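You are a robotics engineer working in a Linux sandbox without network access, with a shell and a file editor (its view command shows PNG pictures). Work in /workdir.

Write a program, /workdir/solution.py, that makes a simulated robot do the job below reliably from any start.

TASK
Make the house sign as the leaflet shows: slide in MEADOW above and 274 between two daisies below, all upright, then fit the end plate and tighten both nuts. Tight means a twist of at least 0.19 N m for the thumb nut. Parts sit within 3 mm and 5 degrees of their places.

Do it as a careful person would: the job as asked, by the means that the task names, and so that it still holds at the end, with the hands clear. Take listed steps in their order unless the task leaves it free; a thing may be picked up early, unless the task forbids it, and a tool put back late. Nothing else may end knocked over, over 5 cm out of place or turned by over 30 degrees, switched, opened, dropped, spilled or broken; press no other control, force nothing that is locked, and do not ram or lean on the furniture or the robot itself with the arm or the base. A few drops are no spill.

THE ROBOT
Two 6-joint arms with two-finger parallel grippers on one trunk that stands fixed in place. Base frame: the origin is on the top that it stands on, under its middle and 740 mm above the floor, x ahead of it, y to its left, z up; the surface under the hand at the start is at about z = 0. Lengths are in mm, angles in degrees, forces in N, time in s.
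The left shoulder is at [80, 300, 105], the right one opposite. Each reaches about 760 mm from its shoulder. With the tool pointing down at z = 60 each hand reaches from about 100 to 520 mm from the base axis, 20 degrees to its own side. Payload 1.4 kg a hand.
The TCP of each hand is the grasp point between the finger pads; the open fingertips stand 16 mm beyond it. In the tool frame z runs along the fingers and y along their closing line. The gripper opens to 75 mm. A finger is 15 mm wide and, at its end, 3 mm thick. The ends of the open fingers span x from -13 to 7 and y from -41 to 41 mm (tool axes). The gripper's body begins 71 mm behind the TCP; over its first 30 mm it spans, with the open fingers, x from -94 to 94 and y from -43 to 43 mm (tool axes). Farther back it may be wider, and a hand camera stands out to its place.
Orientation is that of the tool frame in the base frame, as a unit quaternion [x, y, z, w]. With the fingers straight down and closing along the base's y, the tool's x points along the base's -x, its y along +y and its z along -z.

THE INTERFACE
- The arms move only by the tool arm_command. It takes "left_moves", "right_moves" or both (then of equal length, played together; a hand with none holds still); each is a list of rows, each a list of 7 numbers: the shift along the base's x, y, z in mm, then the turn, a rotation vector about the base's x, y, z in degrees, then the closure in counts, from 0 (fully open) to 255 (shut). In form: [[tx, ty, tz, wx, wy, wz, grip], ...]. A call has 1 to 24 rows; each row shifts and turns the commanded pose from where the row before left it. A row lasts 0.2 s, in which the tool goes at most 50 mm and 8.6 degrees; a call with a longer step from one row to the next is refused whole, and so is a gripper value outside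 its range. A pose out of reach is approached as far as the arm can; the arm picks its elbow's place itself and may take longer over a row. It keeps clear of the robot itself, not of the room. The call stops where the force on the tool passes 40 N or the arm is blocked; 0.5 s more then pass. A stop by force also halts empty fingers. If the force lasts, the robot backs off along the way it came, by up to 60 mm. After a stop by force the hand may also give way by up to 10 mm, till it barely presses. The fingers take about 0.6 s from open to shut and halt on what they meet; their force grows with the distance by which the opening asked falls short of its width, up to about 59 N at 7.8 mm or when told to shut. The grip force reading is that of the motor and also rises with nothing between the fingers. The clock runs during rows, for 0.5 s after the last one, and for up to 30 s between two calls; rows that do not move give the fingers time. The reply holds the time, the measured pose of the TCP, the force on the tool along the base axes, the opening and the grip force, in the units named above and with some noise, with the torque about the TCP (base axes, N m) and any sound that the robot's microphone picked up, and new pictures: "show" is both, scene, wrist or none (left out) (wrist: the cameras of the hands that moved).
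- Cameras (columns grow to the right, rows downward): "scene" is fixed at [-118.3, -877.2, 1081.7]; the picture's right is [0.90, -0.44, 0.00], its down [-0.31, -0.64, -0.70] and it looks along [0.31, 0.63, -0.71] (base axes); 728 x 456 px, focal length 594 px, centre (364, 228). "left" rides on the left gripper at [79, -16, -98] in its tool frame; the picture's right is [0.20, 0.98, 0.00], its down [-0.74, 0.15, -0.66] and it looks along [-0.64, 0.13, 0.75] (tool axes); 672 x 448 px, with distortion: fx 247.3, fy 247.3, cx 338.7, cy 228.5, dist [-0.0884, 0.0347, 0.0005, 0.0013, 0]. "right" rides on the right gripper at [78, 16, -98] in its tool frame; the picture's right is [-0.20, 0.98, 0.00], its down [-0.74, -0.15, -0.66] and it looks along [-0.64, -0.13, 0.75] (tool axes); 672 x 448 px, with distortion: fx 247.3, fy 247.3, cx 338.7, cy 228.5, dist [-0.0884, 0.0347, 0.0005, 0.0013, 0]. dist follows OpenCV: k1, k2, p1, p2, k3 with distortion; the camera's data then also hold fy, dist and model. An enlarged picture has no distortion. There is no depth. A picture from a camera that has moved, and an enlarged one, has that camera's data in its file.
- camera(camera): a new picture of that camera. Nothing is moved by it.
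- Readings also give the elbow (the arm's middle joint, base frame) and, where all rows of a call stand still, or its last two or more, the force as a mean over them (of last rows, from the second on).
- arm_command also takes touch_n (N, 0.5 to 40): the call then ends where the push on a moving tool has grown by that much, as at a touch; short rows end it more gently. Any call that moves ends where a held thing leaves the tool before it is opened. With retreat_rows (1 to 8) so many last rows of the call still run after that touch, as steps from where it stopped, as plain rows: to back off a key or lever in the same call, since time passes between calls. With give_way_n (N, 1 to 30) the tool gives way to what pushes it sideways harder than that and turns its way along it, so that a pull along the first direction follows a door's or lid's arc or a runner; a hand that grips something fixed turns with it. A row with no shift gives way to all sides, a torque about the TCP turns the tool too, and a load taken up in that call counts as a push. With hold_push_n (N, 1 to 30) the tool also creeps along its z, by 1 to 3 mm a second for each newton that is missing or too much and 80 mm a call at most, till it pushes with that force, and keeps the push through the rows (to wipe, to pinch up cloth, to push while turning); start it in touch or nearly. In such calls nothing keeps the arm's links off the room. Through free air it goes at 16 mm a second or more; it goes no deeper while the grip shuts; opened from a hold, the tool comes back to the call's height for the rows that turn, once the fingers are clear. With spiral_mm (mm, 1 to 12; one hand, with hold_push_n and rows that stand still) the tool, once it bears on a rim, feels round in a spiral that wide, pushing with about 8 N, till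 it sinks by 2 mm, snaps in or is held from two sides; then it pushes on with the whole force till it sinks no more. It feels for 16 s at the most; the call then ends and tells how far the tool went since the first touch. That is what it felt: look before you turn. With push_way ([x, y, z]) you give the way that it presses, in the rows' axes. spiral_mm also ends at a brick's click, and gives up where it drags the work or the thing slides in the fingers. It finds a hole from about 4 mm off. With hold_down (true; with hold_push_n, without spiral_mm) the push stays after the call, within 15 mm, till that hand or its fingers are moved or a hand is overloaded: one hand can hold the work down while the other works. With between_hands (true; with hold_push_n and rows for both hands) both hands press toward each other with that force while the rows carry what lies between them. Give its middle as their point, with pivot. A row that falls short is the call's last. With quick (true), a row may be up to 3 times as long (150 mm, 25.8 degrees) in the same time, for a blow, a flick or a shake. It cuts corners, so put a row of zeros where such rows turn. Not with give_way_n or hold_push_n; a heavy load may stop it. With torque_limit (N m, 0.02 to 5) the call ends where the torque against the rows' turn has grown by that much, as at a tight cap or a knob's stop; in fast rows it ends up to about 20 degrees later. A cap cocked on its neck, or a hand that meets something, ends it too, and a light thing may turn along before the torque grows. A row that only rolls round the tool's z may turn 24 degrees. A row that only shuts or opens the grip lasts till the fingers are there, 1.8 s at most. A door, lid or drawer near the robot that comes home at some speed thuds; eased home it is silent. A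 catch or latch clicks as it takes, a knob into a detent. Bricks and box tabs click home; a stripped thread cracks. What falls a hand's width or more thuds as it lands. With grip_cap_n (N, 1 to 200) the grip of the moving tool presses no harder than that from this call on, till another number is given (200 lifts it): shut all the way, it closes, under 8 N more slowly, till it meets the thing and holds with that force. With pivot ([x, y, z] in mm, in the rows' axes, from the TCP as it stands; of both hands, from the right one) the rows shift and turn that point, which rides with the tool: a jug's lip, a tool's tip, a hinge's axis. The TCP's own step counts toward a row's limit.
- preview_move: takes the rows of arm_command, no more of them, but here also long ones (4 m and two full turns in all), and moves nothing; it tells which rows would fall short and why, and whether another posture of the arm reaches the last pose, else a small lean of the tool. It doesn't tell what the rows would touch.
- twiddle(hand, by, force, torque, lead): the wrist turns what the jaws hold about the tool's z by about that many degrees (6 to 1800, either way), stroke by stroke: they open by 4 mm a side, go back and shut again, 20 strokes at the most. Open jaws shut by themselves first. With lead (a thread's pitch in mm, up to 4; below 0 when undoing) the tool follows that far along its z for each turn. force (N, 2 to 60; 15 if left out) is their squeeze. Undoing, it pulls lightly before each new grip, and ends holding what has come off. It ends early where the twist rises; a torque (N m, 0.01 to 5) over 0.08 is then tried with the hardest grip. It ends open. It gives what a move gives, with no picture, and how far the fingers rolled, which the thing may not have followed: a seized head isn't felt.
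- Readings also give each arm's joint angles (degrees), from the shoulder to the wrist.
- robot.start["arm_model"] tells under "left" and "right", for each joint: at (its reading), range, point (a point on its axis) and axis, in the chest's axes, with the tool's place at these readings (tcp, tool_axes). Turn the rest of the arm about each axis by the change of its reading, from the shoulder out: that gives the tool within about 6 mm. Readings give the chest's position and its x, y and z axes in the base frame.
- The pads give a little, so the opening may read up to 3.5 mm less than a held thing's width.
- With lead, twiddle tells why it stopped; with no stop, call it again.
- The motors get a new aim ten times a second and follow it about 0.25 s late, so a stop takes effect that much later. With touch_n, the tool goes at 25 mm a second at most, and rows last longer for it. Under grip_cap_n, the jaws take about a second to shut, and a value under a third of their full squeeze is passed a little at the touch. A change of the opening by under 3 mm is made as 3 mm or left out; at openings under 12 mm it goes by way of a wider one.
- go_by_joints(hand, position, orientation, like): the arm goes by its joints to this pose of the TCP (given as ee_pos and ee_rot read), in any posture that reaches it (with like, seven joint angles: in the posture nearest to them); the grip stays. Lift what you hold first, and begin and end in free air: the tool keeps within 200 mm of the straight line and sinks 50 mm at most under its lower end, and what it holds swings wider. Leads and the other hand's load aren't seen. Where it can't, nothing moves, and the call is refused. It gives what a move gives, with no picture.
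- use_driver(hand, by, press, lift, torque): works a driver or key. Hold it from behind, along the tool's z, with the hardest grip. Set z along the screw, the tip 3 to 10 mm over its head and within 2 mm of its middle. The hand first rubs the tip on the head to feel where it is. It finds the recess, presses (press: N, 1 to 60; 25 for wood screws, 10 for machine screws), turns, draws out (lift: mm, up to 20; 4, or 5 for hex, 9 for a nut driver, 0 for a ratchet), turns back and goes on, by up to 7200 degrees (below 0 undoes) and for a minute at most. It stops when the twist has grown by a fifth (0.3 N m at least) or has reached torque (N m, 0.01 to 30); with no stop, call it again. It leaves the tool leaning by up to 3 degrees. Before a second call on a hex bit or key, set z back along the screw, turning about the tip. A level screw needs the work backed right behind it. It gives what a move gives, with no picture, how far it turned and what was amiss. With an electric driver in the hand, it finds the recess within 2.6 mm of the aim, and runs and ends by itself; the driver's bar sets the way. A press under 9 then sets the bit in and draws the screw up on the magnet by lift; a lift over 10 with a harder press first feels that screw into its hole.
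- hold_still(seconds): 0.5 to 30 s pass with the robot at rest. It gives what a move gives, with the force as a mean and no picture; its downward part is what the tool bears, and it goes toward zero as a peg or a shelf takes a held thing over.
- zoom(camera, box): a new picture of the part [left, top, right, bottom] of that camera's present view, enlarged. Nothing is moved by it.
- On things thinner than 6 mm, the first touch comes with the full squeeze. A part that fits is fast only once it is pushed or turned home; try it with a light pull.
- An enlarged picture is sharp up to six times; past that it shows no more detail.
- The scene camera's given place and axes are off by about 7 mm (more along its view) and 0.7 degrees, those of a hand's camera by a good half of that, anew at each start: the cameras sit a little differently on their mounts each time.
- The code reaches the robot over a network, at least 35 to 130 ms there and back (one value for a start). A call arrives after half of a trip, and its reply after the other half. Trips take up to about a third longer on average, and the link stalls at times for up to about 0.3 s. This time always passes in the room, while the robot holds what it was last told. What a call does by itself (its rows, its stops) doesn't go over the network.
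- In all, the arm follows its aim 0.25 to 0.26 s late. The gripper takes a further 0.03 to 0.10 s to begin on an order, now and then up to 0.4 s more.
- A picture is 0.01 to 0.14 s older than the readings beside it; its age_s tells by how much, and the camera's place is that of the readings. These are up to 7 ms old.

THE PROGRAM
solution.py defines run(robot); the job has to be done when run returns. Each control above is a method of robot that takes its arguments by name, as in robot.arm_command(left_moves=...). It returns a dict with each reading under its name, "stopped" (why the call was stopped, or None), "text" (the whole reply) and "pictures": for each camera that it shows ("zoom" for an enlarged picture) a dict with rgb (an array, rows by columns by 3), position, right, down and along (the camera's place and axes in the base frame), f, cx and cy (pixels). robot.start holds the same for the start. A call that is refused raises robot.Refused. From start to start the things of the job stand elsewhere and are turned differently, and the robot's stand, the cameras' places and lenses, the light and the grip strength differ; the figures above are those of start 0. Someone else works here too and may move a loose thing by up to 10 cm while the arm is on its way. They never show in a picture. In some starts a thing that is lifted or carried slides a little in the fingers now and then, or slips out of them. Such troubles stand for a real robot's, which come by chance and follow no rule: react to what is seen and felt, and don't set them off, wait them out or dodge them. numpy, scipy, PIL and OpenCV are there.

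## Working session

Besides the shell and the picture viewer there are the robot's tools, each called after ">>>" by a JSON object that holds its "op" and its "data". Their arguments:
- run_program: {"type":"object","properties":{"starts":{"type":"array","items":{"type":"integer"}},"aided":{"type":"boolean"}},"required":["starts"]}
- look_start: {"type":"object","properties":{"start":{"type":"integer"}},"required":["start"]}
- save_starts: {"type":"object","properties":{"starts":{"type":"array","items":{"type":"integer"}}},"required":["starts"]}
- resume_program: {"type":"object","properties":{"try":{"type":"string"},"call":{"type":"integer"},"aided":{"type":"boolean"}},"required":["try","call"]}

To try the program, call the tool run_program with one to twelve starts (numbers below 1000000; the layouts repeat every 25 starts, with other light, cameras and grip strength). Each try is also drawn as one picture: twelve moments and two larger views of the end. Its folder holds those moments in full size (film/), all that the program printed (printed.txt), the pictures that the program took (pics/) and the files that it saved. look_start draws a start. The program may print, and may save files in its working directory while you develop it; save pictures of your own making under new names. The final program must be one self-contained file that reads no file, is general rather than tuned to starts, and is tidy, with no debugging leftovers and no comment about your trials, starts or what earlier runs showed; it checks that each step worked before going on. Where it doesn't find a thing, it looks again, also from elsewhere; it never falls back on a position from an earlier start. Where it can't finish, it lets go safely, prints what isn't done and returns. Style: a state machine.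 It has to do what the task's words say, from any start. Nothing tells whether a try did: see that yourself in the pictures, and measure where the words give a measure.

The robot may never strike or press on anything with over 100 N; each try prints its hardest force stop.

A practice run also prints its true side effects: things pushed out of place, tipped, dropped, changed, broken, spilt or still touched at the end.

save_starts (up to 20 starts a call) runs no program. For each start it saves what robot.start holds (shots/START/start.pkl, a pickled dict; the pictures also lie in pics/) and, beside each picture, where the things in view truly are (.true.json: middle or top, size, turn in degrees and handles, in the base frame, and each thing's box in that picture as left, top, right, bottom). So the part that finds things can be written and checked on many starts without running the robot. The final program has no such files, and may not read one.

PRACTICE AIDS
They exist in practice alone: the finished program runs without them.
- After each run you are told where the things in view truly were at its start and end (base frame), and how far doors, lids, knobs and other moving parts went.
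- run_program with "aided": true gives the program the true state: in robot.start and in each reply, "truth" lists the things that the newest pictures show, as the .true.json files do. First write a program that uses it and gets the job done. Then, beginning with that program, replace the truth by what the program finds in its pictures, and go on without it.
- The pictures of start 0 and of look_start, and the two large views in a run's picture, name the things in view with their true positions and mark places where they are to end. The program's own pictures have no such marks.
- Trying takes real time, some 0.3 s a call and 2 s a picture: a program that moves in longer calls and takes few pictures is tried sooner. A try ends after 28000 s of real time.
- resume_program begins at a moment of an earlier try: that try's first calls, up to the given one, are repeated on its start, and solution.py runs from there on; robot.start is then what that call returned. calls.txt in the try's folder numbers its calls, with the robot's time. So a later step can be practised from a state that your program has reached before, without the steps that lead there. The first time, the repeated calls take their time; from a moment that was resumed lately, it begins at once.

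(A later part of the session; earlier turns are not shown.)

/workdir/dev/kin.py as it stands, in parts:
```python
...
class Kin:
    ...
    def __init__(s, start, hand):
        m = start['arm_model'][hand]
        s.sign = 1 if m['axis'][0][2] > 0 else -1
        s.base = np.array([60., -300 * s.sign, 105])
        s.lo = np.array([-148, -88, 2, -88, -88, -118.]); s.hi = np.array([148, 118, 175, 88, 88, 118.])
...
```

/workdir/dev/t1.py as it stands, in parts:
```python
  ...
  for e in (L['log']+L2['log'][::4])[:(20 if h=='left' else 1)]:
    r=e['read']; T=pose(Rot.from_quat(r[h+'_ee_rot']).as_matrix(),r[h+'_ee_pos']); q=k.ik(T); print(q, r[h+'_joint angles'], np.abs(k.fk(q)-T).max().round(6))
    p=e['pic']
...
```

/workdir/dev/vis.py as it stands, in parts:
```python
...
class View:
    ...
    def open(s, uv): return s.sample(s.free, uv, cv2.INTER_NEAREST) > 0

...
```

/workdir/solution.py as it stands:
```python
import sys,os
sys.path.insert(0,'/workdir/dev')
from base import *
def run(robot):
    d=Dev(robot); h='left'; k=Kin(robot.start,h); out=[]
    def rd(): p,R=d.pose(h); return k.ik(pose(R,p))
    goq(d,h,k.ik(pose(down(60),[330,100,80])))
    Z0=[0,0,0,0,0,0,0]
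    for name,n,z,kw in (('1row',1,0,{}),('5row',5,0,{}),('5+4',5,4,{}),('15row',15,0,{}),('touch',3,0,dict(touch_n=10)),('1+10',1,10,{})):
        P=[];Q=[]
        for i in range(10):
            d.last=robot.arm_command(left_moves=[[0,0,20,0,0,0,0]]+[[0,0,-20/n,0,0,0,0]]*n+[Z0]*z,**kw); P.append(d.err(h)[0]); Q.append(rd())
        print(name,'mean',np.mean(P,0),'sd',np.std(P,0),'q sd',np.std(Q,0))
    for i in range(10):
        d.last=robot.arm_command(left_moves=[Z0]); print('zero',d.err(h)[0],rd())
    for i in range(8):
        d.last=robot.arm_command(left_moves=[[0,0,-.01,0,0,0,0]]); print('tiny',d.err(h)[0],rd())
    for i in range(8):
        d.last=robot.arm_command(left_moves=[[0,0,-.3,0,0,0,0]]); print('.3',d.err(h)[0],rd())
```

View /workdir/tmp/a.png

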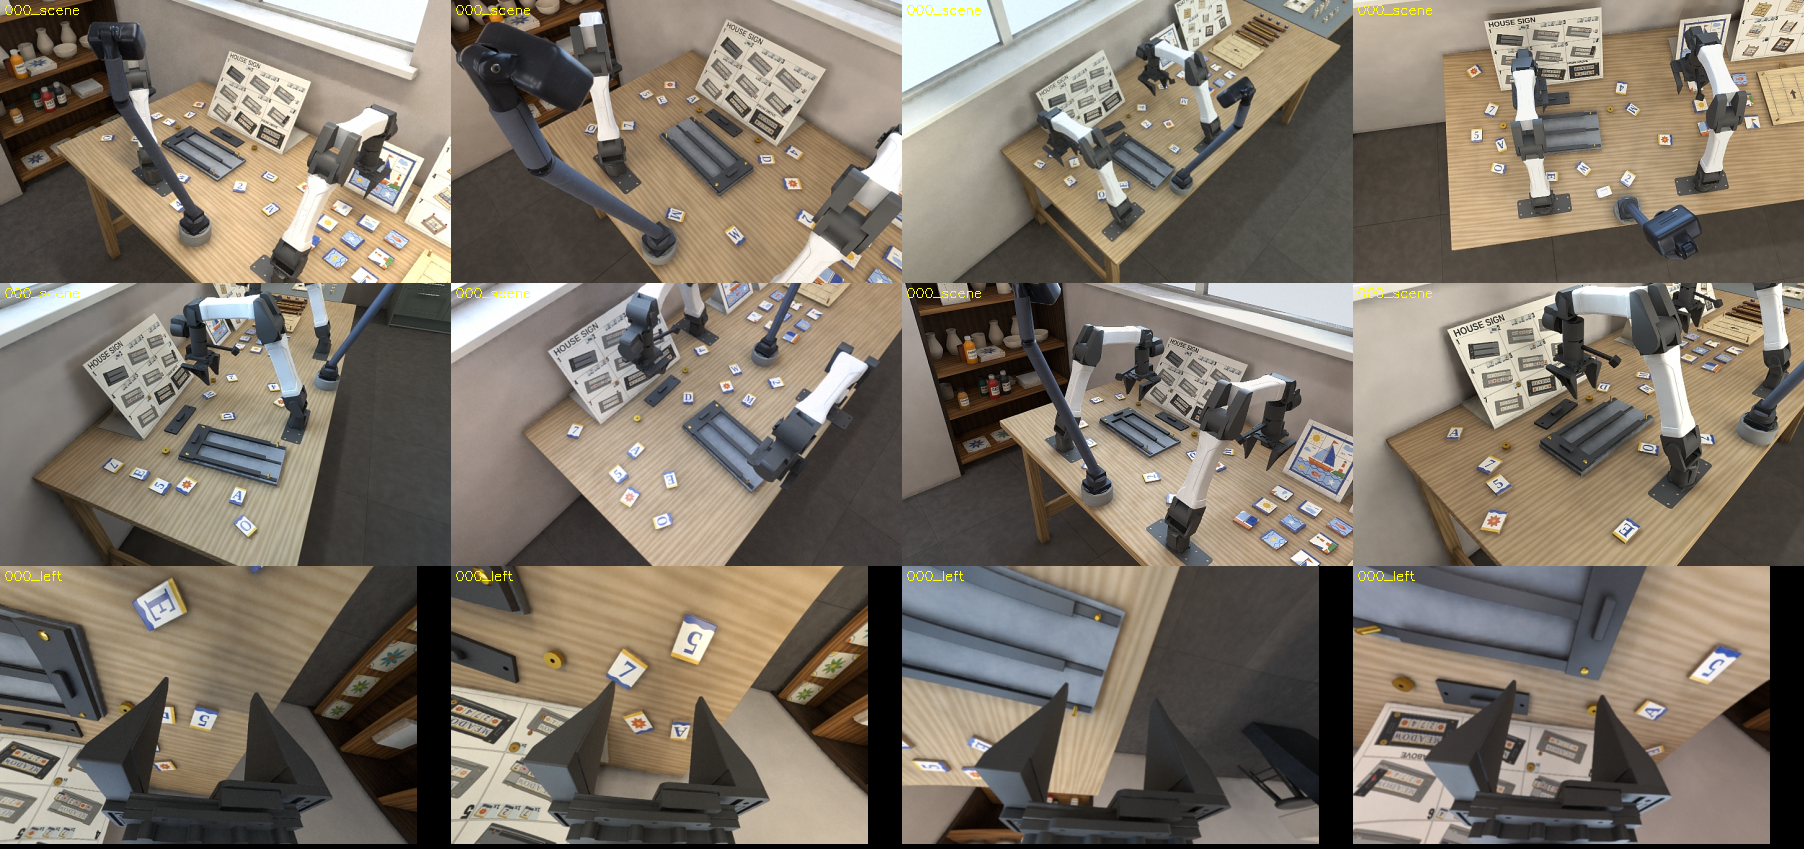

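```bash
mkdir -p /workdir/src; cd /workdir; cat > src/a_math.py <<'E'
"""Assemble the house sign: MEADOW above, daisy-2-7-4-daisy below, end plate, two thumb nuts.

Lengths are in mm and angles in degrees; poses are 4x4 matrices. A thing's own frame has its origin
in the middle of its underside and z upward. The job runs as a state machine (class Job).
"""
import itertools

import cv2
import numpy as np
from scipy.spatial.transform import Rotation

X, Y, Z = np.eye(3)


class Setback(Exception):
    """A step did not work; the state machine recovers and tries again."""


# ---------------------------------------------------------------- poses

def turn(axis, degrees):
    """Rotation about the x (0), y (1) or z (2) axis; takes arrays of angles."""
    angle = np.radians(degrees)
    T = np.tile(np.eye(4), np.shape(angle) + (1, 1))
    i, j = (axis + 1) % 3, (axis + 2) % 3
    T[..., i, i] = T[..., j, j] = np.cos(angle)
    T[..., j, i] = np.sin(angle)
    T[..., i, j] = -np.sin(angle)
    return T


def shift(x=0.0, y=0.0, z=0.0):
    offset = np.stack(np.broadcast_arrays(x, y, z), -1)
    T = np.tile(np.eye(4), offset.shape[:-1] + (1, 1))
    T[..., :3, 3] = offset
    return T


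def pose(R, position):
    T = np.eye(4)
    T[:3, :3], T[:3, 3] = R, position
    return T


def flat(x, y, yaw, z=0.0):
    return shift(x, y, z) @ turn(2, yaw)


def inv(T):
    return np.linalg.inv(T)


def apply(T, points):
    """Transform points (n, 3) by a pose or by a stack of poses."""
    points = np.asarray(points, float)
    origin = T[..., :3, 3] if T.ndim == 2 else T[..., None, :3, 3]
    return points @ np.swapaxes(T[..., :3, :3], -1, -2) + origin


def twist(x):
    return pose(Rotation.from_rotvec(x[3:], degrees=True).as_matrix(), x[:3])


def untwist(T):
    return np.r_[T[:3, 3], Rotation.from_matrix(T[:3, :3]).as_rotvec(degrees=True)]


def yaw_of(T):
    return np.degrees(np.arctan2(T[..., 1, 0], T[..., 0, 0]))


def tilt_of(T):
    return np.degrees(np.arccos(np.clip(T[..., 2, 2], -1, 1)))


def levelled(T):
    return flat(T[0, 3], T[1, 3], yaw_of(T), T[2, 3])


def wrap(degrees, period=360):
    return (degrees + period / 2) % period - period / 2


def length(v):
    return np.linalg.norm(v, axis=-1)


def apart(A, B):
    """Distance in plan between two poses."""
    return length(A[..., :2, 3] - B[..., :2, 3])


def grid(*axes):
    return np.array(list(itertools.product(*axes)), float)
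E
cat > src/b_arm.py <<'E'


# ---------------------------------------------------------------- arms

# Joints: azimuth, shoulder, elbow, wrist pitch, wrist yaw, roll.
JOINT_AXES = (2, 1, 1, 1, 0, 2)
JOINT_OFFSETS = ((20, 0, 0), (0, 0, 264), (-60, 0, 245), (0, 0, 74.1), (0, 0, 0))
TCP_OFFSET = np.array([44, 0, 166.2])
JOINT_LOW = np.array([-125, -80, 26, -86, -80, -116.0])
JOINT_HIGH = np.array([125, 112, 172, 86.5, 80, 116.0])
JOINT_MIDDLE = np.array([0, 25, 80, 70, 0, 0.0])
LINK_MASSES = ((1, (0, 0, 132), 1.4), (2, (-55, 0, 125), 1.0), (3, (0, 0, 50), 0.45),
               (4, (0, 0, 10), 0.4), (5, (10, 0, 70), 0.8))
FRICTION = np.array([0.25, 0.55, 0.45, 0.35, 0.3, 0.35])
OPEN, TIP = 75.0, 16.0


class Arm:
    """One arm: its kinematics, what is learnt about its errors, and its moves.

    Joint vectors q are always as the motors read them. `error` holds, for each joint, a zero
    offset, a gain and a flex under gravity, and then a small twist of the tool.
    """

    ERROR_MEAN = np.r_[[0] * 6, [0] * 6, 0, 0, 0, 1.0, 0.3, 0.3, [0] * 6]
    ERROR_SPREAD = np.r_[1.5, 2, 2.5, 2.5, 2, 2, 0.5, 1.5, 1, 1.5, 1.5, 0.3,
                         0.01, 0.3, 0.5, 1, 1, 0.5, 1.5, 1.5, 1.5, 0.3, 0.3, 0.3]

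    def __init__(self, robot, name):
        self.robot, self.name = robot, name
        model = robot.start["arm_model"][name]
        self.side = 1 if name == "left" else -1
        self.axis_sign = np.sign(model["axis"][0][2])
        self.base = np.round(np.add(robot.start["chest position"], [*model["point"][0][:2], 0]))
        self.error = self.ERROR_MEAN.copy()
        self.mount = nominal_mount(self.side)
        self.drag = np.c_[np.zeros(6), FRICTION, np.zeros((6, 2))]
        self.drag_cov = np.tile(np.diag([0.5, 0.15, 0.15, 0.04]) ** 2, (6, 1, 1))
        self.closure = 0
        self.read(robot.start)
        self.command, self.in_step = self.chain(self.q)[-1], False

    # -- kinematics

    def chain(self, q):
        """Poses of the six links and of the TCP."""
        links = [shift(*self.base) @ turn(2, q[..., 0])]
        for j, offset in enumerate(JOINT_OFFSETS, 1):
            links.append(links[-1] @ shift(*offset) @ turn(JOINT_AXES[j], q[..., j]))
        return links + [links[-1] @ shift(*TCP_OFFSET)]

    def angles(self, T):
        """Joint angles of the ideal arm for TCP poses; NaN where they are out of reach."""
        wrist = T[..., :3, 3] - T[..., :3, :3] @ TCP_OFFSET - self.base
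        azimuth = np.degrees(np.arctan2(wrist[..., 1], wrist[..., 0]))
        local = turn(2, -azimuth) @ T
        yaw = -np.degrees(np.arcsin(np.clip(local[..., 1, 2], -1, 1)))
        pitch = np.arctan2(local[..., 0, 2], local[..., 2, 2])
        out = length(wrist[..., :2]) - JOINT_OFFSETS[0][0] - JOINT_OFFSETS[3][2] * np.sin(pitch)
        up = wrist[..., 2] - JOINT_OFFSETS[3][2] * np.cos(pitch)
        upper, fore = length(np.array(JOINT_OFFSETS[1:3]))
        cosine = (out ** 2 + up ** 2 - upper ** 2 - fore ** 2) / (2 * upper * fore)
        bend = np.arccos(np.where(np.abs(cosine) <= 1, cosine, np.nan))
        shoulder = np.degrees(np.arctan2(out, up) - np.arctan2(fore * np.sin(bend), upper + fore * cosine))
        elbow = np.degrees(bend + np.arctan2(-JOINT_OFFSETS[2][0], JOINT_OFFSETS[2][2]))
        pitch = np.degrees(pitch)
        roll = yaw_of(turn(0, -yaw) @ turn(1, -pitch) @ local)
        return np.stack([azimuth, shoulder, elbow, wrap(pitch - shoulder - elbow), yaw, roll], -1)

    def gravity(self, q):
        """Torque of gravity on each joint, N m."""
        links, torque = self.chain(q), np.zeros(np.shape(q))
        for link, centre, mass in LINK_MASSES:
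            point = links[link][..., :3, :3] @ centre + links[link][..., :3, 3]
            for j in range(1, link + 1):
                axis, lever = links[j][..., :3, JOINT_AXES[j]], point - links[j][..., :3, 3]
                torque[..., j] += (axis[..., 1] * lever[..., 0] - axis[..., 0] * lever[..., 1]) * mass * 9.81e-3
        return torque

    def error_terms(self, q):
        return np.stack([np.ones(np.shape(q)), np.radians(q - JOINT_MIDDLE), self.gravity(q)], -2)

    def deviation(self, q):
        return (self.error_terms(q) * self.error[:18].reshape(3, 6)).sum(-2)

    def tool(self, q=None):
        """True pose of the TCP."""
        q = self.q if q is None else q
        return self.chain(q + self.deviation(q))[-1] @ twist(self.error[18:])

    def solve(self, T):
        """Joint readings at which the TCP truly has the pose T; NaN beyond the joints' limits."""
        ideal = self.angles(T @ inv(twist(self.error[18:])))
        q = ideal - self.deviation(ideal - self.deviation(ideal))
        return np.where(((q >= JOINT_LOW) & (q <= JOINT_HIGH)).all(-1, keepdims=True), q, np.nan)

    # -- readings

    def read(self, reply):
        """Take the joint angles from a reply, refined by the finer reading of the TCP's place."""
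        r, s = reply[self.name + "_joint angles"], self.axis_sign
        q = np.array([s * r[0], r[1], r[3], r[4], s * (r[5] - 90), s * r[6]])
        places = self.chain(q + np.r_[np.zeros((1, 6)), 0.01 * np.eye(6)])[-1][:, :3, 3]
        J = (places[1:] - places[0]).T / 0.01
        self.q = q + J.T @ np.linalg.solve(J @ J.T + 3 * np.eye(3), reply[self.name + "_ee_pos"] - places[0])
        self.gap = reply[self.name + "_finger_gap"]
        self.reply = reply

    # -- joint friction: how far the command has to lead a joint

    def drag_terms(self, q, heading):
        torque = self.gravity(q)
        return np.stack([np.ones(np.shape(q)), heading, torque, heading * np.abs(torque)], -1)

    def lead(self, q, heading):
        return (self.drag_terms(q, heading) * self.drag).sum(-1)

    def learn_drag(self, before, heading):
        """Kalman update from a free move that began at `before` and ended along `heading`."""
        travel = self.q - before
        terms, lag = self.drag_terms(self.q, heading), self.angles(self.command) - self.q
        self.drag_cov[:, 0, 0] += 0.02 ** 2 + (0.002 * length(travel)) ** 2
        self.drag_cov[:, 1, 1] += 0.02 ** 2
        for j in np.flatnonzero(np.abs(heading) == 1):
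            surprise = lag[j] - terms[j] @ self.drag[j]
            if travel[j] * heading[j] > 0.04 or surprise * heading[j] > 0:
                spread = self.drag_cov[j] @ terms[j]
                gain = spread / (terms[j] @ spread + 0.09 ** 2)
                self.drag[j] += gain * np.clip(surprise, -1, 1)
                self.drag_cov[j] -= np.outer(gain, spread)

    # -- moves

    def rows(self, aims):
        """Rows that lead the commanded pose through joint aims, and the pose each one ends in."""
        rows, ends, T = [], [], self.command
        for a, b in zip([self.angles(T), *aims], aims):
            step = untwist(inv(self.chain(a)[-1]) @ self.chain(b)[-1])
            count = int(max(length(step[:3]) / 46, length(step[3:]) / 8.1)) + 1
            for goal in self.chain(np.linspace(a, b, count + 1)[1:])[-1]:
                move = np.round(goal[:3, 3] - T[:3, 3], 1)
                spin = np.round(Rotation.from_matrix(goal[:3, :3] @ T[:3, :3].T).as_rotvec(degrees=True), 1)
                T = pose(Rotation.from_rotvec(spin, degrees=True).as_matrix() @ T[:3, :3], T[:3, 3] + move)
                rows.append([*move.tolist(), *spin.tolist(), self.closure])
                ends.append(T)
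        return rows, ends

    def call(self, rows, **options):
        self.read(self.robot.arm_command(**{self.name + "_moves": rows}, **options))
        if self.reply["stopped"] or "short" in self.reply["text"]:
            self.lose_step()
            raise Setback(f"the {self.name} arm stopped: {self.reply['stopped'] or 'a move fell short'}")

    def lose_step(self):
        """The commanded pose is no longer known exactly."""
        self.command, self.in_step = self.chain(self.q + self.lead(self.q, np.zeros(6)))[-1], False

    def regain_step(self):
        """In free air, set the commanded pose anew where it is."""
        if not self.in_step:
            position = np.round(self.command[:3, 3], 1)
            orientation = np.round(Rotation.from_matrix(self.command[:3, :3]).as_quat(), 4)
            self.read(self.robot.go_by_joints(hand=self.name, position=position.tolist(),
                                              orientation=orientation.tolist()))
            self.command, self.in_step = pose(Rotation.from_quat(orientation).as_matrix(), position), True

    def follow(self, path, free=True):
        """Move through joint readings, leading each joint by its friction."""
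        before = self.q
        steps = np.diff([before, *path], axis=0)
        headings = np.sign(steps) * (np.abs(steps) > 0.05 / len(path))
        aims = np.clip(path + self.lead(path, headings), JOINT_LOW - 1, JOINT_HIGH + 1)
        rows, ends = self.rows(aims)
        for first in range(0, len(rows), 24):
            self.call(rows[first:first + 24])
            self.command = ends[first:first + 24][-1]
        if free and self.in_step:
            self.learn_drag(before, headings[-1] * (np.abs(headings[len(path) // 2:].mean(0)) == 1))

    def sweep(self, goal):
        """Joint-space path to a posture, slowing toward its end."""
        trial = self.chain(np.linspace(self.q, goal, 21))[-1]
        turns = Rotation.from_matrix(np.swapaxes(trial[:-1, :3, :3], 1, 2) @ trial[1:, :3, :3]).magnitude()
        count = int(max(length(np.diff(trial[:, :3, 3], axis=0)).max() / 42, np.degrees(turns.max()) / 7.5) * 20) + 1
        shares = np.r_[1:count, count - 0.4, count - 0.12, count] / count
        return self.q + shares[:, None] * (goal - self.q)

    def straight(self, goal, pace=12.0):
        """Joint readings along a straight line of the TCP, at most `pace` mm a row."""
        start = self.tool()
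        way = untwist(inv(start) @ goal)
        count = max(int(max(length(way[:3]) / pace, length(way[3:]) / 5)) + 1, 3)
        path = self.solve(np.array([start @ twist(way * share) for share in np.arange(1, count + 1) / count]))
        if np.isnan(path[-1]).any():
            raise Setback(f"a pose is beyond the {self.name} arm's reach")
        return path[~np.isnan(path[:, 0])]

    def miss(self, goal):
        """How far the TCP is from a pose: shift along the base's axes and angle."""
        T = self.tool()
        return T[:3, 3] - goal[:3, 3], length(untwist(inv(goal) @ T)[3:])

    def settle(self, goal, within=0.7, tries=5):
        """Go straight to a pose in free air, correcting until the readings agree."""
        for _ in range(tries):
            offset, angle = self.miss(goal)
            if length(offset) < within and angle < 0.5 * within:
                break
            self.follow(self.straight(goal))

    def set_gap(self, gap, **options):
        self.closure = int(round(np.clip(255 * (1 - gap / OPEN), 0, 255)))
        self.call([[0, 0, 0, 0, 0, 0, self.closure]], **options)


def nominal_mount(side):
    """Pose of a hand camera (x right, y down, z along the view) in its tool frame."""
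    return shift(78.7, -16.4 * side, -97.8) @ turn(2, 90 - 11.7 * side) @ turn(0, -41.03)


def upright(yaw, lean=0.0):
    """Tool pointing down, its camera toward -x at yaw 0, the fingers leaning away from the camera."""
    return turn(2, yaw) @ turn(1, 180 - np.asarray(lean))
E
cat > dev/harness.py <<'E'
"""development only: logs all calls and replies"""
import pickle, time, traceback, numpy as np
class Tap:
    def __init__(s, robot):
        s._r=robot; s.start=robot.start; s.Refused=robot.Refused; s.f=open('tap.pkl','wb'); s.n=0
        pickle.dump(dict(robot.start),s.f); s.txt=open('tap.txt','w'); s.truth=robot.start.get('truth')
    def __getattr__(s,name):
        def call(**kw):
            t=time.time()
            try: r=getattr(s._r,name)(**kw)
            except s._r.Refused as e:
                pickle.dump((name,kw,('refused',str(e))),s.f); s.txt.write(f'{s.n} {name} REFUSED {e}\n'); s.n+=1; raise
            s.n+=1; pickle.dump((name,kw,dict(r)),s.f); s.f.flush()
            if r.get('truth'): s.truth=r['truth']
            k={a:(b if 'moves' not in a else len(b)) for a,b in kw.items()}
            extra=[l for l in r['text'].split('\n') if not l.startswith(('left_','right_','chest','time_s'))]
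            s.txt.write(f"{s.n} {name} {k} t={r.get('time_s')} real={time.time()-t:.1f} stop={r.get('stopped')} {' | '.join(extra)[:400]}\n"); s.txt.flush()
            return r
        return call
def load(run):
    f=open(f'/workdir/runs/{run}/tap.pkl','rb'); start=pickle.load(f); calls=[]
    while True:
        try: calls.append(pickle.load(f))
        except (EOFError,pickle.UnpicklingError): return start,calls
class Refused(Exception): pass
class Replay:
    """feeds the logged replies back in order"""
    Refused=Refused
    def __init__(s,run): s.start,s.calls=load(run); s.n=0; s.truth=s.start.get('truth')
    def __getattr__(s,name):
        def call(**kw):
            if s.n>=len(s.calls): raise SystemExit('end of log')
            n,k,r=s.calls[s.n]; s.n+=1
            if n!=name: raise SystemExit(f'diverged at {s.n}: {name} vs {n}')
            if isinstance(r,tuple): raise Refused(r[1])
            if r.get('truth'): s.truth=r['truth']
            return r
        return call
E
cat > build.py <<'E'
"""build.py [extra.py]  -> solution.py from src/*.py (+ a development tail)"""
import glob,sys
text=''.join(open(f).read() for f in sorted(glob.glob('/workdir/src/*.py')))
open('/workdir/dev/sol.py','w').write(text)
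if sys.argv[1:]!=['lib']: open('/workdir/solution.py','w').write(text+''.join('\n\n'+open(f).read() for f in sys.argv[1:]))
E
cat > dev/x1.py <<'E'
import sys; sys.path.insert(0,'/workdir/dev')
from harness import Tap
def run(robot):
    np.set_printoptions(precision=2,suppress=True,linewidth=160)
    robot=Tap(robot); out=open('log.txt','w')
    L,R=Arm(robot,'left'),Arm(robot,'right')
    for a in (R,L):
        print('start lag',a.angles(a.command)-a.q,file=out)
        a.regain_step(); print(a.reply['text'],'\nlag',a.angles(a.command)-a.q,file=out)
        a.follow(a.sweep(np.array([0,-35,75,85,0,0.]))); print('lag',a.angles(a.command)-a.q,file=out)
    a=L; rng=np.random.default_rng(0); k=0
    while k<14:
        r,az=rng.uniform(180,440),rng.uniform(-60,30)
        T=shift(60+r*np.cos(np.radians(az)),300+r*np.sin(np.radians(az)),100)@upright(az+rng.uniform(-100,100),0)
        q=a.solve(T); lo=shift(z=-30)@T
        if np.isnan(q).any() or np.isnan(a.solve(lo)).any(): continue
        k+=1
        if k==7: a.lose_step(); a.regain_step(); print('regain lag',a.angles(a.command)-a.q,file=out)
        a.follow(a.sweep(q)); print(k,'sweep',a.q-q,*a.miss(T),file=out)
        for g,n in ((T,2),(lo,3),(shift(1,-1,0)@lo,2),(shift(1,-1,-7)@lo,1)):
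            for i in range(n):
                a.follow(a.straight(g)); print('      ',i,a.q-a.solve(g),*a.miss(g),file=out)
        a.follow(a.straight(T))
    print(a.drag,file=out)
E
python build.py dev/x1.py; cd dev; python -c "
from sol import *; import t7" 2>&1 | tail -1; python - <<'E'
from sol import *
import pickle
np.set_printoptions(precision=2,suppress=True)
class R: start=pickle.load(open('/workdir/shots/3/start.pkl','rb'))
for n in('left','right'):
    a=Arm(R,n); p=R.start['pictures'][n]; print(a.q,a.angles(a.command),a.command[:3,3],R.start[n+'_ee_pos'],untwist(inv(a.command@a.mount)@pose(np.c_[p['right'],p['down'],p['along']],p['position'])), a.solve(a.tool()), a.gravity(a.q))
E
```

```text
FileNotFoundError: [Errno 2] No such file or directory: 'runs/007_start17/log.pkl'
[62.14 21.5  83.57 74.47 -0.32 62.01] [62.14 21.5  83.57 74.47 -0.32 62.01] [188.51 628.17 104.6 ] [188.5, 628.2, 104.6] [-0.13  0.4   0.79 -0.01 -0.08  0.04] [62.14 21.5  83.57 74.47 -0.32 62.01] [ 0.    8.56  5.38 -0.02  0.07 -0.  ]
[ 0.38 26.   73.7  81.7  -0.39  0.6 ] [ 0.38 26.   73.7  81.7  -0.39  0.6 ] [ 397.5  -296.19  121.  ] [397.5, -296.2, 121.0] [ 1.14  0.24 -0.46  0.06 -0.04  0.05] [ 0.38 26.   73.7  81.7  -0.39  0.6 ] [ 0.    9.06  5.25 -0.12  0.   -0.  ]
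```

>>> {"op": "run_program", "data": {"starts": [13,19]}}

```text
start 13: the program ran to its end; ended at 222 s after 147 calls; force stops 0; side effects: none; picture: runs/010_start13/film.png
truly, at the start (base frame, mm): slate sign frame middle [332.0, 214.0, 19.0], turned -92.0 degrees; letter m tile middle [175.0, 168.0, 4.0], turned -69.0 degrees; letter e tile middle [292.0, 493.0, 4.0], turned -100.0 degrees; letter a tile middle [375.0, 447.0, 4.0], turned -46.0 degrees; letter d tile middle [366.0, -36.0, 4.0], turned -131.0 degrees; letter o tile middle [184.0, 264.0, 4.0], turned 52.0 degrees; letter w tile middle [159.0, 89.0, 4.0], turned -112.0 degrees; daisy tile middle [192.0, 376.0, 4.0], turned 76.0 degrees; number two tile middle [492.0, -11.0, 4.0], turned 30.0 degrees; number seven tile middle [476.0, 470.0, 4.0], turned 163.0 degrees; number four tile middle [446.0, -142.0, 4.0], turned -107.0 degrees; daisy tile middle [342.0, -177.0, 4.0], turned -46.0 degrees; end plate middle [470.0, 233.0, 10.0], turned -9.0 degrees; thumb nut middle [478.0, 347.0, 7.0], turned -93.0 degrees; thumb nut middle [501.0, 102.0, 7.0], turned -158.0 degrees; sun picture tile middle [368.0, -367.0, 5.0], turned 2.0 degrees
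truly, at the end (base frame, mm): slate sign frame middle [332.0, 214.0, 19.0], turned -92.0 degrees; letter m tile middle [175.0, 168.0, 4.0], turned -69.0 degrees; letter e tile middle [292.0, 493.0, 4.0], turned -100.0 degrees; letter a tile middle [375.0, 447.0, 4.0], turned -46.0 degrees; letter d tile middle [366.0, -36.0, 4.0], turned -131.0 degrees; letter w tile middle [159.0, 89.0, 4.0], turned -112.0 degrees; daisy tile middle [192.0, 376.0, 4.0], turned 76.0 degrees; number two tile middle [492.0, -11.0, 4.0], turned 30.0 degrees; number seven tile middle [476.0, 470.0, 4.0], turned 163.0 degrees; number four tile middle [446.0, -142.0, 4.0], turned -107.0 degrees; daisy tile middle [342.0, -177.0, 4.0], turned -46.0 degrees; end plate middle [461.0, 145.0, 10.0], turned -9.0 degrees; thumb nut middle [478.0, 347.0, 7.0], turned -93.0 degrees; thumb nut middle [501.0, 102.0, 7.0], turned -158.0 degrees; leaflet middle [643.0, 210.0, 133.0], turned -90.0 degrees; sail picture tile middle [274.0, -367.0, 5.0], turned -85.0 degrees

start 19: the program ran to its end; ended at 227 s after 147 calls; force stops 0; side effects: none; picture: runs/010_start19/film.png
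truly, at the start (base frame, mm): slate sign frame middle [337.0, 324.0, 19.0], turned -89.0 degrees; letter m tile middle [233.0, -109.0, 4.0], turned 141.0 degrees; letter e tile middle [566.0, 607.0, 4.0], turned 0.0 degrees; letter a tile middle [101.0, 534.0, 4.0], turned -11.0 degrees; letter d tile middle [293.0, 42.0, 4.0], turned -84.0 degrees; letter o tile middle [232.0, 589.0, 4.0], turned 85.0 degrees; letter w tile middle [115.0, 133.0, 4.0], turned -145.0 degrees; daisy tile middle [191.0, 401.0, 4.0], turned -144.0 degrees; number two tile middle [152.0, 317.0, 4.0], turned -176.0 degrees; number seven tile middle [509.0, 681.0, 4.0], turned 79.0 degrees; number four tile middle [583.0, 53.0, 4.0], turned 158.0 degrees; daisy tile middle [362.0, -46.0, 4.0], turned 34.0 degrees; end plate middle [479.0, 310.0, 10.0], turned 1.0 degrees; thumb nut middle [495.0, 455.0, 7.0], turned 13.0 degrees; thumb nut middle [472.0, 200.0, 7.0], turned -6.0 degrees; sun picture tile middle [368.0, -267.0, 5.0], turned 2.0 degrees
truly, at the end (base frame, mm): slate sign frame middle [337.0, 324.0, 19.0], turned -89.0 degrees; letter m tile middle [233.0, -109.0, 4.0], turned 141.0 degrees; letter e tile middle [566.0, 607.0, 4.0], turned 0.0 degrees; letter a tile middle [101.0, 534.0, 4.0], turned -11.0 degrees; letter d tile middle [293.0, 42.0, 4.0], turned -84.0 degrees; letter o tile middle [232.0, 589.0, 4.0], turned 85.0 degrees; letter w tile middle [115.0, 133.0, 4.0], turned -145.0 degrees; daisy tile middle [191.0, 401.0, 4.0], turned -144.0 degrees; number two tile middle [152.0, 317.0, 4.0], turned -176.0 degrees; number seven tile middle [509.0, 681.0, 4.0], turned 79.0 degrees; number four tile middle [583.0, 53.0, 4.0], turned 158.0 degrees; daisy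 tile middle [362.0, -46.0, 4.0], turned 34.0 degrees; end plate middle [479.0, 310.0, 10.0], turned 1.0 degrees; thumb nut middle [495.0, 455.0, 7.0], turned 13.0 degrees; thumb nut middle [472.0, 200.0, 7.0], turned -6.0 degrees; leaflet middle [634.0, 329.0, 133.0], turned -87.0 degrees
```

```bash
cd /workdir; head -150 runs/010_start13/log.txt | cut -c1-150; tail -7 runs/010_start13/log.txt; tail -7 runs/010_start19/log.txt; head -5 runs/010_start13/tap.txt; tail -3 runs/010_start13/tap.txt
```

```text
start lag [-0. -0.  0.  0.  0. -0.]
time_s: 0.8
left_ee_pos: [395.6, 295.9, 115.1]
left_ee_rot: [0.0, 1.0, -0.003, -0.01]
left_wrist_force: [-0.4, 0.5, -0.2]
left_moment: [-0.04, -0.03, 0.01]
left_finger_gap: 74.9
left_grasp_force: 0.2
left_joint angles: [0.5, 25.3, 0.0, 76.1, 79.9, 89.7, 0.5]
left_elbow: [193.0, 299.2, 344.0]
right_ee_pos: [396.6, -295.9, 121.0]
right_ee_rot: [0.004, 1.0, 0.003, -0.016]
right_wrist_force: [0.0, 0.5, 0.5]
right_moment: [0.02, -0.01, 0.02]
right_finger_gap: 74.9
right_grasp_force: 0.0
right_joint angles: [0.4, 26.3, 0.0, 73.4, 82.2, 89.7, 0.9]
right_elbow: [197.0, -298.9, 342.0]
chest position: [0.0, -0.1, 105.0]
chest axes: [[1.0, 0.0, 0.0], [0.0, 1.0, 0.0], [0.0, 0.0, 1.0]] 
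lag [-0.02 -0.01  0.   -0.    0.02 -0.  ]
lag [-1.13  0.17 -0.25  0.31 -0.52 -0.52]
start lag [-0.  0. -0.  0.  0. -0.]
time_s: 4.4
left_ee_pos: [395.6, 295.9, 115.1]
left_ee_rot: [0.0, 1.0, -0.003, -0.01]
left_wrist_force: [-0.1, 0.1, 0.0]
left_moment: [0.02, -0.02, 0.05]
left_finger_gap: 74.9
left_grasp_force: 0.0
left_joint angles: [0.5, 25.3, 0.0, 76.1, 79.9, 89.7, 0.5]
left_elbow: [193.0, 299.2, 344.0]
right_ee_pos: [208.9, -299.1, 371.7]
right_ee_rot: [-0.003, 0.887, 0.0, 0.462]
right_wrist_force: [0.7, 0.9, 1.8]
right_moment: [0.01, 0.01, 0.0]
right_finger_gap: 74.9
right_grasp_force: 0.1
right_joint angles: [0.8, -35.7, 0.0, 75.7, 85.1, 90.5, 0.1]
right_elbow: [-74.0, -301.9, 318.9]
chest position: [0.0, -0.1, 105.0]
chest axes: [[1.0, 0.0, 0.0], [0.0, 1.0, 0.0], [0.0, 0.0, 1.0]] 
lag [ 0.03  0.   -0.01  0.   -0.01  0.01]
lag [ 1.24 -0.72  0.6   0.05  1.15  0.61]
1 sweep [ 0.63  0.08  1.35 -0.37  0.11  0.17] [-1.2   5.78 -6.34] 1.128402566573119
       0 [ 0.17 -0.1   0.72  0.39  0.04 -0.03] [-3.01  4.02 -2.53] 1.0070475354888497
       1 [ 0.08  0.45 -0.04  0.17  0.02  0.08] [-0.07  0.66 -2.35] 0.5592166851108616
       0 [ 0.02 -0.07  0.01  0.09 -0.19 -0.02] [0.17 0.79 0.47] 0.19961490395484527
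       1 [ 0.3   0.14  0.14 -0.19  0.02  0.07] [ 1.1   1.39 -1.43] 0.24632271299401703
       2 [ 0.05  0.06  0.01 -0.04  0.05  0.08] [ 0.18  0.03 -0.42] 0.06519801388319864
       0 [-0.08 -0.25  0.33 -0.11 -0.09  0.08] [-0.83  0.5   0.08] 0.18316561750773386
       1 [ 0.65 -0.17  0.25 -0.08 -0.1  -0.02] [ 1.88  3.97 -0.03] 0.6791868402195966
       0 [-0.05 -0.21  0.28 -0.14  0.   -0.01] [-0.68  0.22  0.  ] 0.08596739054408885
2 sweep [-0.18 -0.49  0.23 -0.15 -0.07 -0.48] [ 0.01 -0.53  0.31] 0.4978996557251724
       0 [ 0.14  0.62 -0.08  0.03  0.    0.41] [-0.22  0.5  -1.4 ] 0.6196134396828247
       1 [ 0.17  0.07 -0.   -0.01 -0.12  0.42] [-0.53  0.85 -0.25] 0.2791699483878383
       0 [-0.2   0.45 -0.48  0.17 -0.05 -0.27] [1.6  0.14 0.67] 0.16218581946868207
       1 [ 0.05 -0.23  0.11 -0.18 -0.1  -0.08] [0.2  0.55 0.09] 0.33647660587443706
       2 [ 0.01  0.07  0.   -0.18  0.04  0.31] [ 0.41  0.2  -0.21] 0.3261909774846667
       0 [ 0.06 -0.07  0.07 -0.12 -0.01  0.31] [-0.15  0.25 -0.14] 0.2818484453271407
       1 [ 0.07  0.11  0.05 -0.11 -0.02  0.12] [-0.03  0.34 -0.56] 0.0714095567532349
       0 [-0.15  0.12 -0.08 -0.03 -0.12 -0.09] [ 0.43  0.05 -0.09] 0.12857069471968022
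3 sweep [ 0.09 -0.03  0.08  0.15 -0.02  0.13] [-1.02  0.55  0.02] 0.19652795148868493
       0 [-0.07 -0.04 -0.31 -0.13 -0.1  -0.18] [ 1.81 -0.03  1.23] 0.48038814827148185
       1 [ 0.11 -0.05  0.24  0.02 -0.03 -0.07] [-1.14  0.54 -0.59] 0.27448029629195103
       0 [-0.09  0.03 -0.12  0.22  0.01  0.12] [-0.35 -0.51  0.42] 0.24592031289093366
       1 [ 0.09  0.    0.39 -0.25 -0.03 -0.07] [-0.83  0.45 -1.59] 0.21054853759249
       2 [-0.08  0.05 -0.19  0.04  0.01  0.12] [ 0.73 -0.32  0.44] 0.2229049176186253
       0 [ 0.06 -0.01 -0.08  0.13  0.02 -0.12] [-0.16  0.19  0.46] 0.18459374444922447
       1 [ 0.08  0.02 -0.09 -0.01  0.01  0.09] [0.36 0.58 0.22] 0.07672799996269704
       0 [ 0.09 -0.14  0.   -0.13  0.    0.09] [0.52 0.67 0.71] 0.26174187663016263
4 sweep [-0.17  0.36 -0.41  0.22 -0.17 -0.19] [ 0.75 -0.62 -0.6 ] 0.23984660848736217
       0 [-0.13  0.2   0.26 -0.18 -0.19  0.1 ] [-0.03 -0.43 -2.43] 0.41322622152185
       1 [-0.05 -0.29 -0.25  0.01 -0.08 -0.19] [ 0.77 -0.04  3.18] 0.533206546325239
       0 [ 0.19 -0.19  0.63 -0.59  0.34  0.31] [-0.21  0.39 -1.69] 0.3898986719219921
       1 [ 0.08 -0.18  0.51 -0.35 -0.1   0.4 ] [-0.56  0.76 -0.93] 0.34107450504757586
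       2 [ 0.1   0.2  -0.4   0.36  0.23  0.1 ] [0.16 0.1  0.17] 0.27807578074866374
       0 [ 0.08 -0.05 -0.04  0.3  -0.07 -0.14] [-1.26  0.68  0.59] 0.3036952112446253
       1 [-0.03 -0.07  0.08 -0.06  0.03  0.06] [ 0.04 -0.31  0.08] 0.10281293701232376
       0 [ 0.07 -0.13  0.07  0.08  0.03 -0.35] [-0.93  0.29  0.56] 0.4150389164279915
5 sweep [ 0.04 -0.44  0.36 -0.13  0.17  0.27] [-0.6   0.65  1.55] 0.3537784012986893
       0 [ 0.14 -0.34  0.32 -0.18  0.17  0.06] [0.18 0.58 1.05] 0.2771011955510759
       1 [-0.1   0.96 -1.28  0.71 -0.21 -0.04] [ 0.93 -1.37 -1.26] 0.44015976527590367
       0 [ 0.17 -0.1   0.18 -0.15 -0.   -0.24] [ 0.92  0.57 -0.15] 0.4173999615815729
       1 [-0.02  0.01  0.15 -0.19 -0.   -0.05] [ 0.   -0.21 -0.75] 0.0426175579869014
       2 [-0.05 -0.   -0.53  0.04 -0.23 -0.14] [ 1.45 -1.5   1.96] 0.5403562515805475
       0 [-0.06 -0.14  0.1  -0.14 -0.04 -0.16] [-0.14 -0.42  0.47] 0.20664004054042312
       1 [ 0.02 -0.17  0.12 -0.2   0.01 -0.17] [ 0.31 -0.4   0.56] 0.30715664847134005
       0 [ 0.   -0.13  0.1  -0.21 -0.02  0.04] [ 0.39 -0.34  0.35] 0.24001865377827586
6 sweep [-0.08  0.08 -0.64  0.45 -0.14 -0.15] [1.04 0.32 2.34] 0.18508794156265304
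       0 [-0.03 -0.01 -0.01 -0.12 -0.11 -0.16] [ 0.48  0.24 -0.05] 0.21089508555614764
       1 [-0.04  0.01 -0.01 -0.05  0.1   0.24] [ 0.27 -0.15 -0.04] 0.29536625750963313
       0 [ 0.14 -0.36  0.35 -0.16  0.01  0.14] [-1.11  0.27 -0.06] 0.168286634031704
       1 [-0.11  0.03  0.35 -0.16 -0.02 -0.05] [-0.95 -0.75 -1.47] 0.22209676012858826
       2 [ 0.07  0.05  0.32 -0.2  -0.01  0.04] [-0.89  0.05 -1.46] 0.16094177925663167
       0 [ 0.13 -0.03  0.41 -0.22 -0.    0.21] [-1.34  0.27 -1.5 ] 0.17563254494169558
       1 [-0.03 -0.09  0.09 -0.07 -0.03  0.12] [-0.18  0.03 -0.06] 0.16267811743552388
       0 [ 0.16  0.04 -0.16  0.04 -0.03 -0.08] [0.4  0.83 0.46] 0.25864774411170993
regain lag [ 0.16  0.02  0.15 -0.14 -0.08  0.  ]
7 sweep [ 0.14 -0.13  0.16 -0.02 -0.18 -0.05] [-0.06  1.38 -0.02] 0.2633927858714988
       0 [ 0.03  0.26 -0.43  0.    0.12  0.04] [ 1.55 -1.21  0.68] 0.2017647818035974
       1 [ 0.07  0.26 -0.3   0.02 -0.2   0.04] [1.56 0.05 0.38] 0.1991369659887162
       0 [-0.07  0.06  0.33 -0.32 -0.06 -0.06] [-0.42  0.07 -1.59] 0.09193835332244193
       1 [ 0.03 -0.03  0.24 -0.01  0.04  0.24] [-0.8   0.56 -0.88] 0.2811727006463174
       2 [-0.1  -0.04  0.21 -0.03 -0.05  0.14] [-0.81  0.18 -0.69] 0.28190430289419155
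       0 [-0.03  0.02 -0.28  0.23 -0.05 -0.09] [ 0.41 -0.22  1.18] 0.09347776175469219
       1 [ 0.   -0.   -0.23  0.2   0.02  0.01] [ 0.28 -0.23  0.97] 0.03715310997632037
       0 [-0.07  0.05 -0.05  0.26 -0.08  0.01] [-0.69  0.34  0.09] 0.27613448443438804
8 sweep [-0.27 -0.02 -0.03 -0.12 -0.13 -0.19] [ 0.69 -0.68  0.07] 0.22868600545411324
       0 [-0.25  0.04 -0.07 -0.11 -0.14 -0.18] [ 0.8  -0.6   0.03] 0.20605067954978104
       1 [ 0.22 -0.03  0.34 -0.03  0.08  0.31] [-1.56  0.64 -1.15] 0.3019989291174475
       0 [ 0.03  0.38 -0.5   0.43 -0.02  0.01] [0.61 0.23 0.82] 0.29916750939229925
       1 [ 0.26  0.09  0.05 -0.13  0.05  0.12] [ 0.2   0.9  -0.57] 0.15354642762335674
       2 [ 0.07 -0.53  0.01 -0.05 -0.17 -0.2 ] [0.41 0.66 1.63] 0.6348479603163683
       0 [ 0.16 -0.31  0.16 -0.1   0.09  0.05] [-0.22  0.34  0.44] 0.2848369501091975
       1 [ 0.13  0.09  0.07  0.11  0.01 -0.05] [-0.85  0.36 -0.48] 0.3220957089519594
       0 [ 0.11  0.19 -0.12  0.06  0.03  0.05] [ 0.23  0.38 -0.18] 0.15059891707505793
9 sweep [ 0.13 -0.32  0.41 -0.17  0.18  0.22] [-1.12  0.57  0.06] 0.21654171596909658
       0 [ 0.11 -0.03 -0.03 -0.1   0.2   0.11] [ 0.55 -0.11  0.45] 0.2513654405468015
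       1 [-0.17 -0.05  0.   -0.12 -0.12  0.01] [ 0.13 -0.71  0.2 ] 0.2732491829968165
       0 [ 0.04 -0.12  0.25  0.13 -0.02 -0.09] [-1.42  0.77 -0.43] 0.2803706306378576
       1 [-0.14  0.2  -0.42  0.04 -0.14 -0.09] [ 1.54 -0.93  0.58] 0.22061665687959103
       2 [-0.07  0.14 -0.29  0.04 -0.13 -0.09] [ 1.15 -0.42  0.4 ] 0.1664336898889521
       0 [ 0.03 -0.06  0.16 -0.1   0.19  0.11] [-0.48 -0.2  -0.21] 0.20023175908603696
       1 [-0.06 -0.05  0.07 -0.1  -0.12 -0.39] [ 0.31 -0.1  -0.11] 0.3573530166407173
       0 [ 0.13  0.26 -0.31  0.36 -0.12  0.01] [ 0.37  1.08 -0.19] 0.34471722413652256
10 sweep [ 0.18  0.13 -0.44  0.5   0.11 -0.03] [0.14 0.85 1.07] 0.30028461011072294
       0 [-0.17  0.02 -0.18 -0.04  0.03 -0.12] [ 0.19 -1.5   0.57] 0.1964575116736379
       1 [ 0.01  0.06  0.87 -0.52  0.04  0.07] [-1.33  0.77 -4.12] 0.4075191024153844
       0 [-0.07  0.13 -0.16 -0.27  0.03  0.08] [ 1.36 -1.38 -0.22] 0.32330561910814454
       1 [-0.05 -0.09  0.46 -0.24  0.02  0.08] [-1.08  0.27 -1.43] 0.180233247206019
       2 [-0.14  0.06  0.12 -0.11  0.02 -0.03] [-0.57 -0.74 -0.91] 0.13294782654454965
       0 [ 0.02 -0.18  0.11 -0.06  0.01  0.13] [-0.01  0.18  0.58] 0.16301210742312938
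       1 [-0.12 -0.11 -0.08 -0.02  0.03  0.02] [ 0.12 -1.01  0.96] 0.25091262766710987
       0 [-0.03 -0.22  0.3  -0.51  0.04  0.03] [ 0.54 -0.66 -0.11] 0.42004986083728907
11 sweep [-0.23  0.23 -0.42  0.11 -0.19  0.1 ] [ 1.08 -1.19  0.35] 0.3832774736800867
       0 [-0.12  0.04  0.17 -0.31 -0.1   0.1 ] [ 0.56 -0.59 -1.05] 0.2567934418501005
       1 [-0.02  0.12  0.09  0.03  0.11 -0.  ] [-0.57 -0.31 -1.07] 0.2521049402918074
       0 [-0.13 -0.1   0.03 -0.12 -0.19 -0.  ] [ 0.35 -0.39  0.46] 0.28937032946424274
       1 [-0.03  0.    0.11  0.25  0.01  0.  ] [-1.5   0.2  -0.25] 0.3514686253112871
       2 [-0.05 -0.05  0.06 -0.26  0.02 -0.01] [ 0.69 -0.58 -0.07] 0.2471005263800034
       0 [-0.01 -0.16  0.01 -0.01  0.   -0.21] [-0.1  -0.2   0.92] 0.24717093339572646
       1 [-0.03 -0.14  0.11 -0.12  0.01 -0.21] [-0.1  -0.3   0.34] 0.2340299102035823
       0 [-0.03  0.1  -0.16  0.24  0.01  0.09] [-0.3  -0.1   0.14] 0.21731810660738315
12 sweep [ 0.04 -0.11  0.17 -0.15 -0.12  0.31] [-0.62  0.35 -0.31] 0.30782056235061916
       0 [-0.02 -0.01 -0.07  0.22  0.06  0.01] [-0.41 -0.56  0.39] 0.16031791450244315
       1 [-0.08 -0.03 -0.03  0.08 -0.01 -0.18] [ 0.09 -0.43  0.27] 0.10774286958431374
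       0 [ 0.07 -0.15 -0.03  0.17 -0.04  0.01] [-0.61  0.24  0.88] 0.0733635224618082
       1 [-0.13  0.2  -0.03 -0.07 -0.04  0.  ] [ 0.47 -0.36 -0.88] 0.16658188781488945
       2 [-0.06  0.11 -0.19  0.35 -0.01 -0.09] [-0.31 -0.53  0.26] 0.27139594433011677
       0 [-0.07 -0.05  0.15 -0.03 -0.1  -0.05] [-0.53  0.17 -0.25] 0.11867119849382415
[[-0.09  0.14  0.    0.  ]
 [-0.1   0.17  0.01  0.04]
 [ 0.65  0.5  -0.13 -0.  ]
 [-0.02  0.27  0.1  -0.01]
 [-0.06  0.23  0.02 -0.  ]
 [ 0.12  0.15 -0.   -0.  ]]
       0 [-0.03  0.02  0.03  0.17  0.03 -0.26] [-1.    0.09 -0.08] 0.3070176671794006
[[-0.21  0.13  0.    0.  ]
 [ 0.11  0.21 -0.02  0.05]
 [ 0.35  0.44 -0.1  -0.01]
 [ 0.06  0.23  0.07 -0.01]
 [-0.2   0.12 -0.03 -0.01]
 [-0.06  0.18 -0.   -0.  ]]
1 go_by_joints {'hand': 'right', 'position': [396.6, -296.1, 121.0], 'orientation': [0.0044, 0.9999, 0.0024, -0.0164]} t=0.8 real=0.4 stop=None 
2 arm_command {'right_moves': 11} t=3.6 real=1.2 stop=None right joints allow a turn about the tool's z of: [20.0, -20.0]
3 go_by_joints {'hand': 'left', 'position': [395.6, 296.1, 115.1], 'orientation': [-0.0003, 0.9999, -0.0024, -0.0107]} t=4.4 real=0.3 stop=None 
4 arm_command {'left_moves': 11} t=7.2 real=1.2 stop=None left joints allow a turn about the tool's z of: [20.0, -20.0]
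5 arm_command {'left_moves': 21} t=12.0 real=2.2 stop=None left joints allow a turn about the tool's z of: [30.0, -210.0]
145 arm_command {'left_moves': 3} t=219.2 real=0.5 stop=None left joints allow a turn about the tool's z of: [100.0, -140.0]
146 arm_command {'left_moves': 3} t=220.4 real=0.5 stop=None left joints allow a turn about the tool's z of: [100.0, -140.0]
147 arm_command {'left_moves': 4} t=221.8 real=0.7 stop=None left joints allow a turn about the tool's z of: [100.0, -140.0]
```

```bash
cd /workdir; tail -9 runs/009_start17/printed.txt; cat > dev/x2.py <<'E'
import sys; sys.path.insert(0,'/workdir/dev')
from harness import Tap
def run(robot):
    np.set_printoptions(precision=2,suppress=True,linewidth=160)
    robot=Tap(robot); out=open('log.txt','w')
    a=Arm(robot,'left'); a.regain_step()
    a.follow(a.sweep(a.solve(shift(330,200,120)@upright(20))))
    def raw(rows,**kw):
        a.read(robot.arm_command(left_moves=[list(map(float,r))+[0] for r in rows],**kw))
        for r in rows: a.command=pose(Rotation.from_rotvec(r[3:],degrees=True).as_matrix()@a.command[:3,:3],a.command[:3,3]+r[:3])
        return a.angles(a.command)-a.q, a.chain(a.q)[-1][:3,3]-a.command[:3,3]
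    d=np.array([1,1,-1,1,0,1.]);d[3:]*=.2
    for s,n in ((.5,1),(1,1),(2,1),(.5,4),(.1,5)):
        st=np.round(d*s,1); raw([-np.round(d*10,1)]*3); raw([np.round(d*5,1)]*3); back=-np.round(d*10,1)*3+np.round(d*5,1)*3
        E=[]
        for i in range(12): E.append(np.r_[raw([st]*n)]); back=back+st*n
        E=np.array(E); print(s,n,'mean',E.mean(0),'\n   sd',E.std(0),'\n   diff sd',np.diff(E,axis=0).std(0)/1.414,file=out)
        print(E[:,6:].T,file=out)
        raw([np.round(-back/2,1)]*2)
    for i in range(10):
        raw([np.array([30,0,0,0,0,5.]),np.array([-30,0,0,0,0,-5.])]*12)
        raw([-np.round(d*10,1)]); print('drift',*raw([np.round(d*2,1)]*5),file=out)
E
python build.py dev/x2.py
```

```text
tiny [ 0.6 -0.4  6.7] [-28.91  14.06  97.51  68.3    0.22 -88.91]
.3 [ 1.4 -0.3  6.7] [-28.85  14.04  97.53  68.14   0.18 -88.95]
.3 [ 1.  -0.7  6.6] [-28.94  14.02  97.57  68.11   0.18 -88.94]
.3 [ 0.6 -0.7  6.4] [-28.97  13.95  97.7   68.05   0.18 -88.97]
.3 [ 0.1 -1.1  6.1] [-29.05  14.07  97.63  68.16   0.22 -88.96]
.3 [ 0.1 -0.3  5.4] [-28.93  13.99  97.89  67.98   0.22 -88.94]
.3 [ 0.1 -0.3  5.4] [-28.93  13.99  97.89  67.98   0.22 -88.94]
.3 [ 0.4 -0.8  5.3] [-29.    13.98  97.93  67.8    0.18 -88.91]
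.3 [ 0.1 -0.5  4.9] [-28.96  14.03  97.96  67.87   0.22 -88.97]
```

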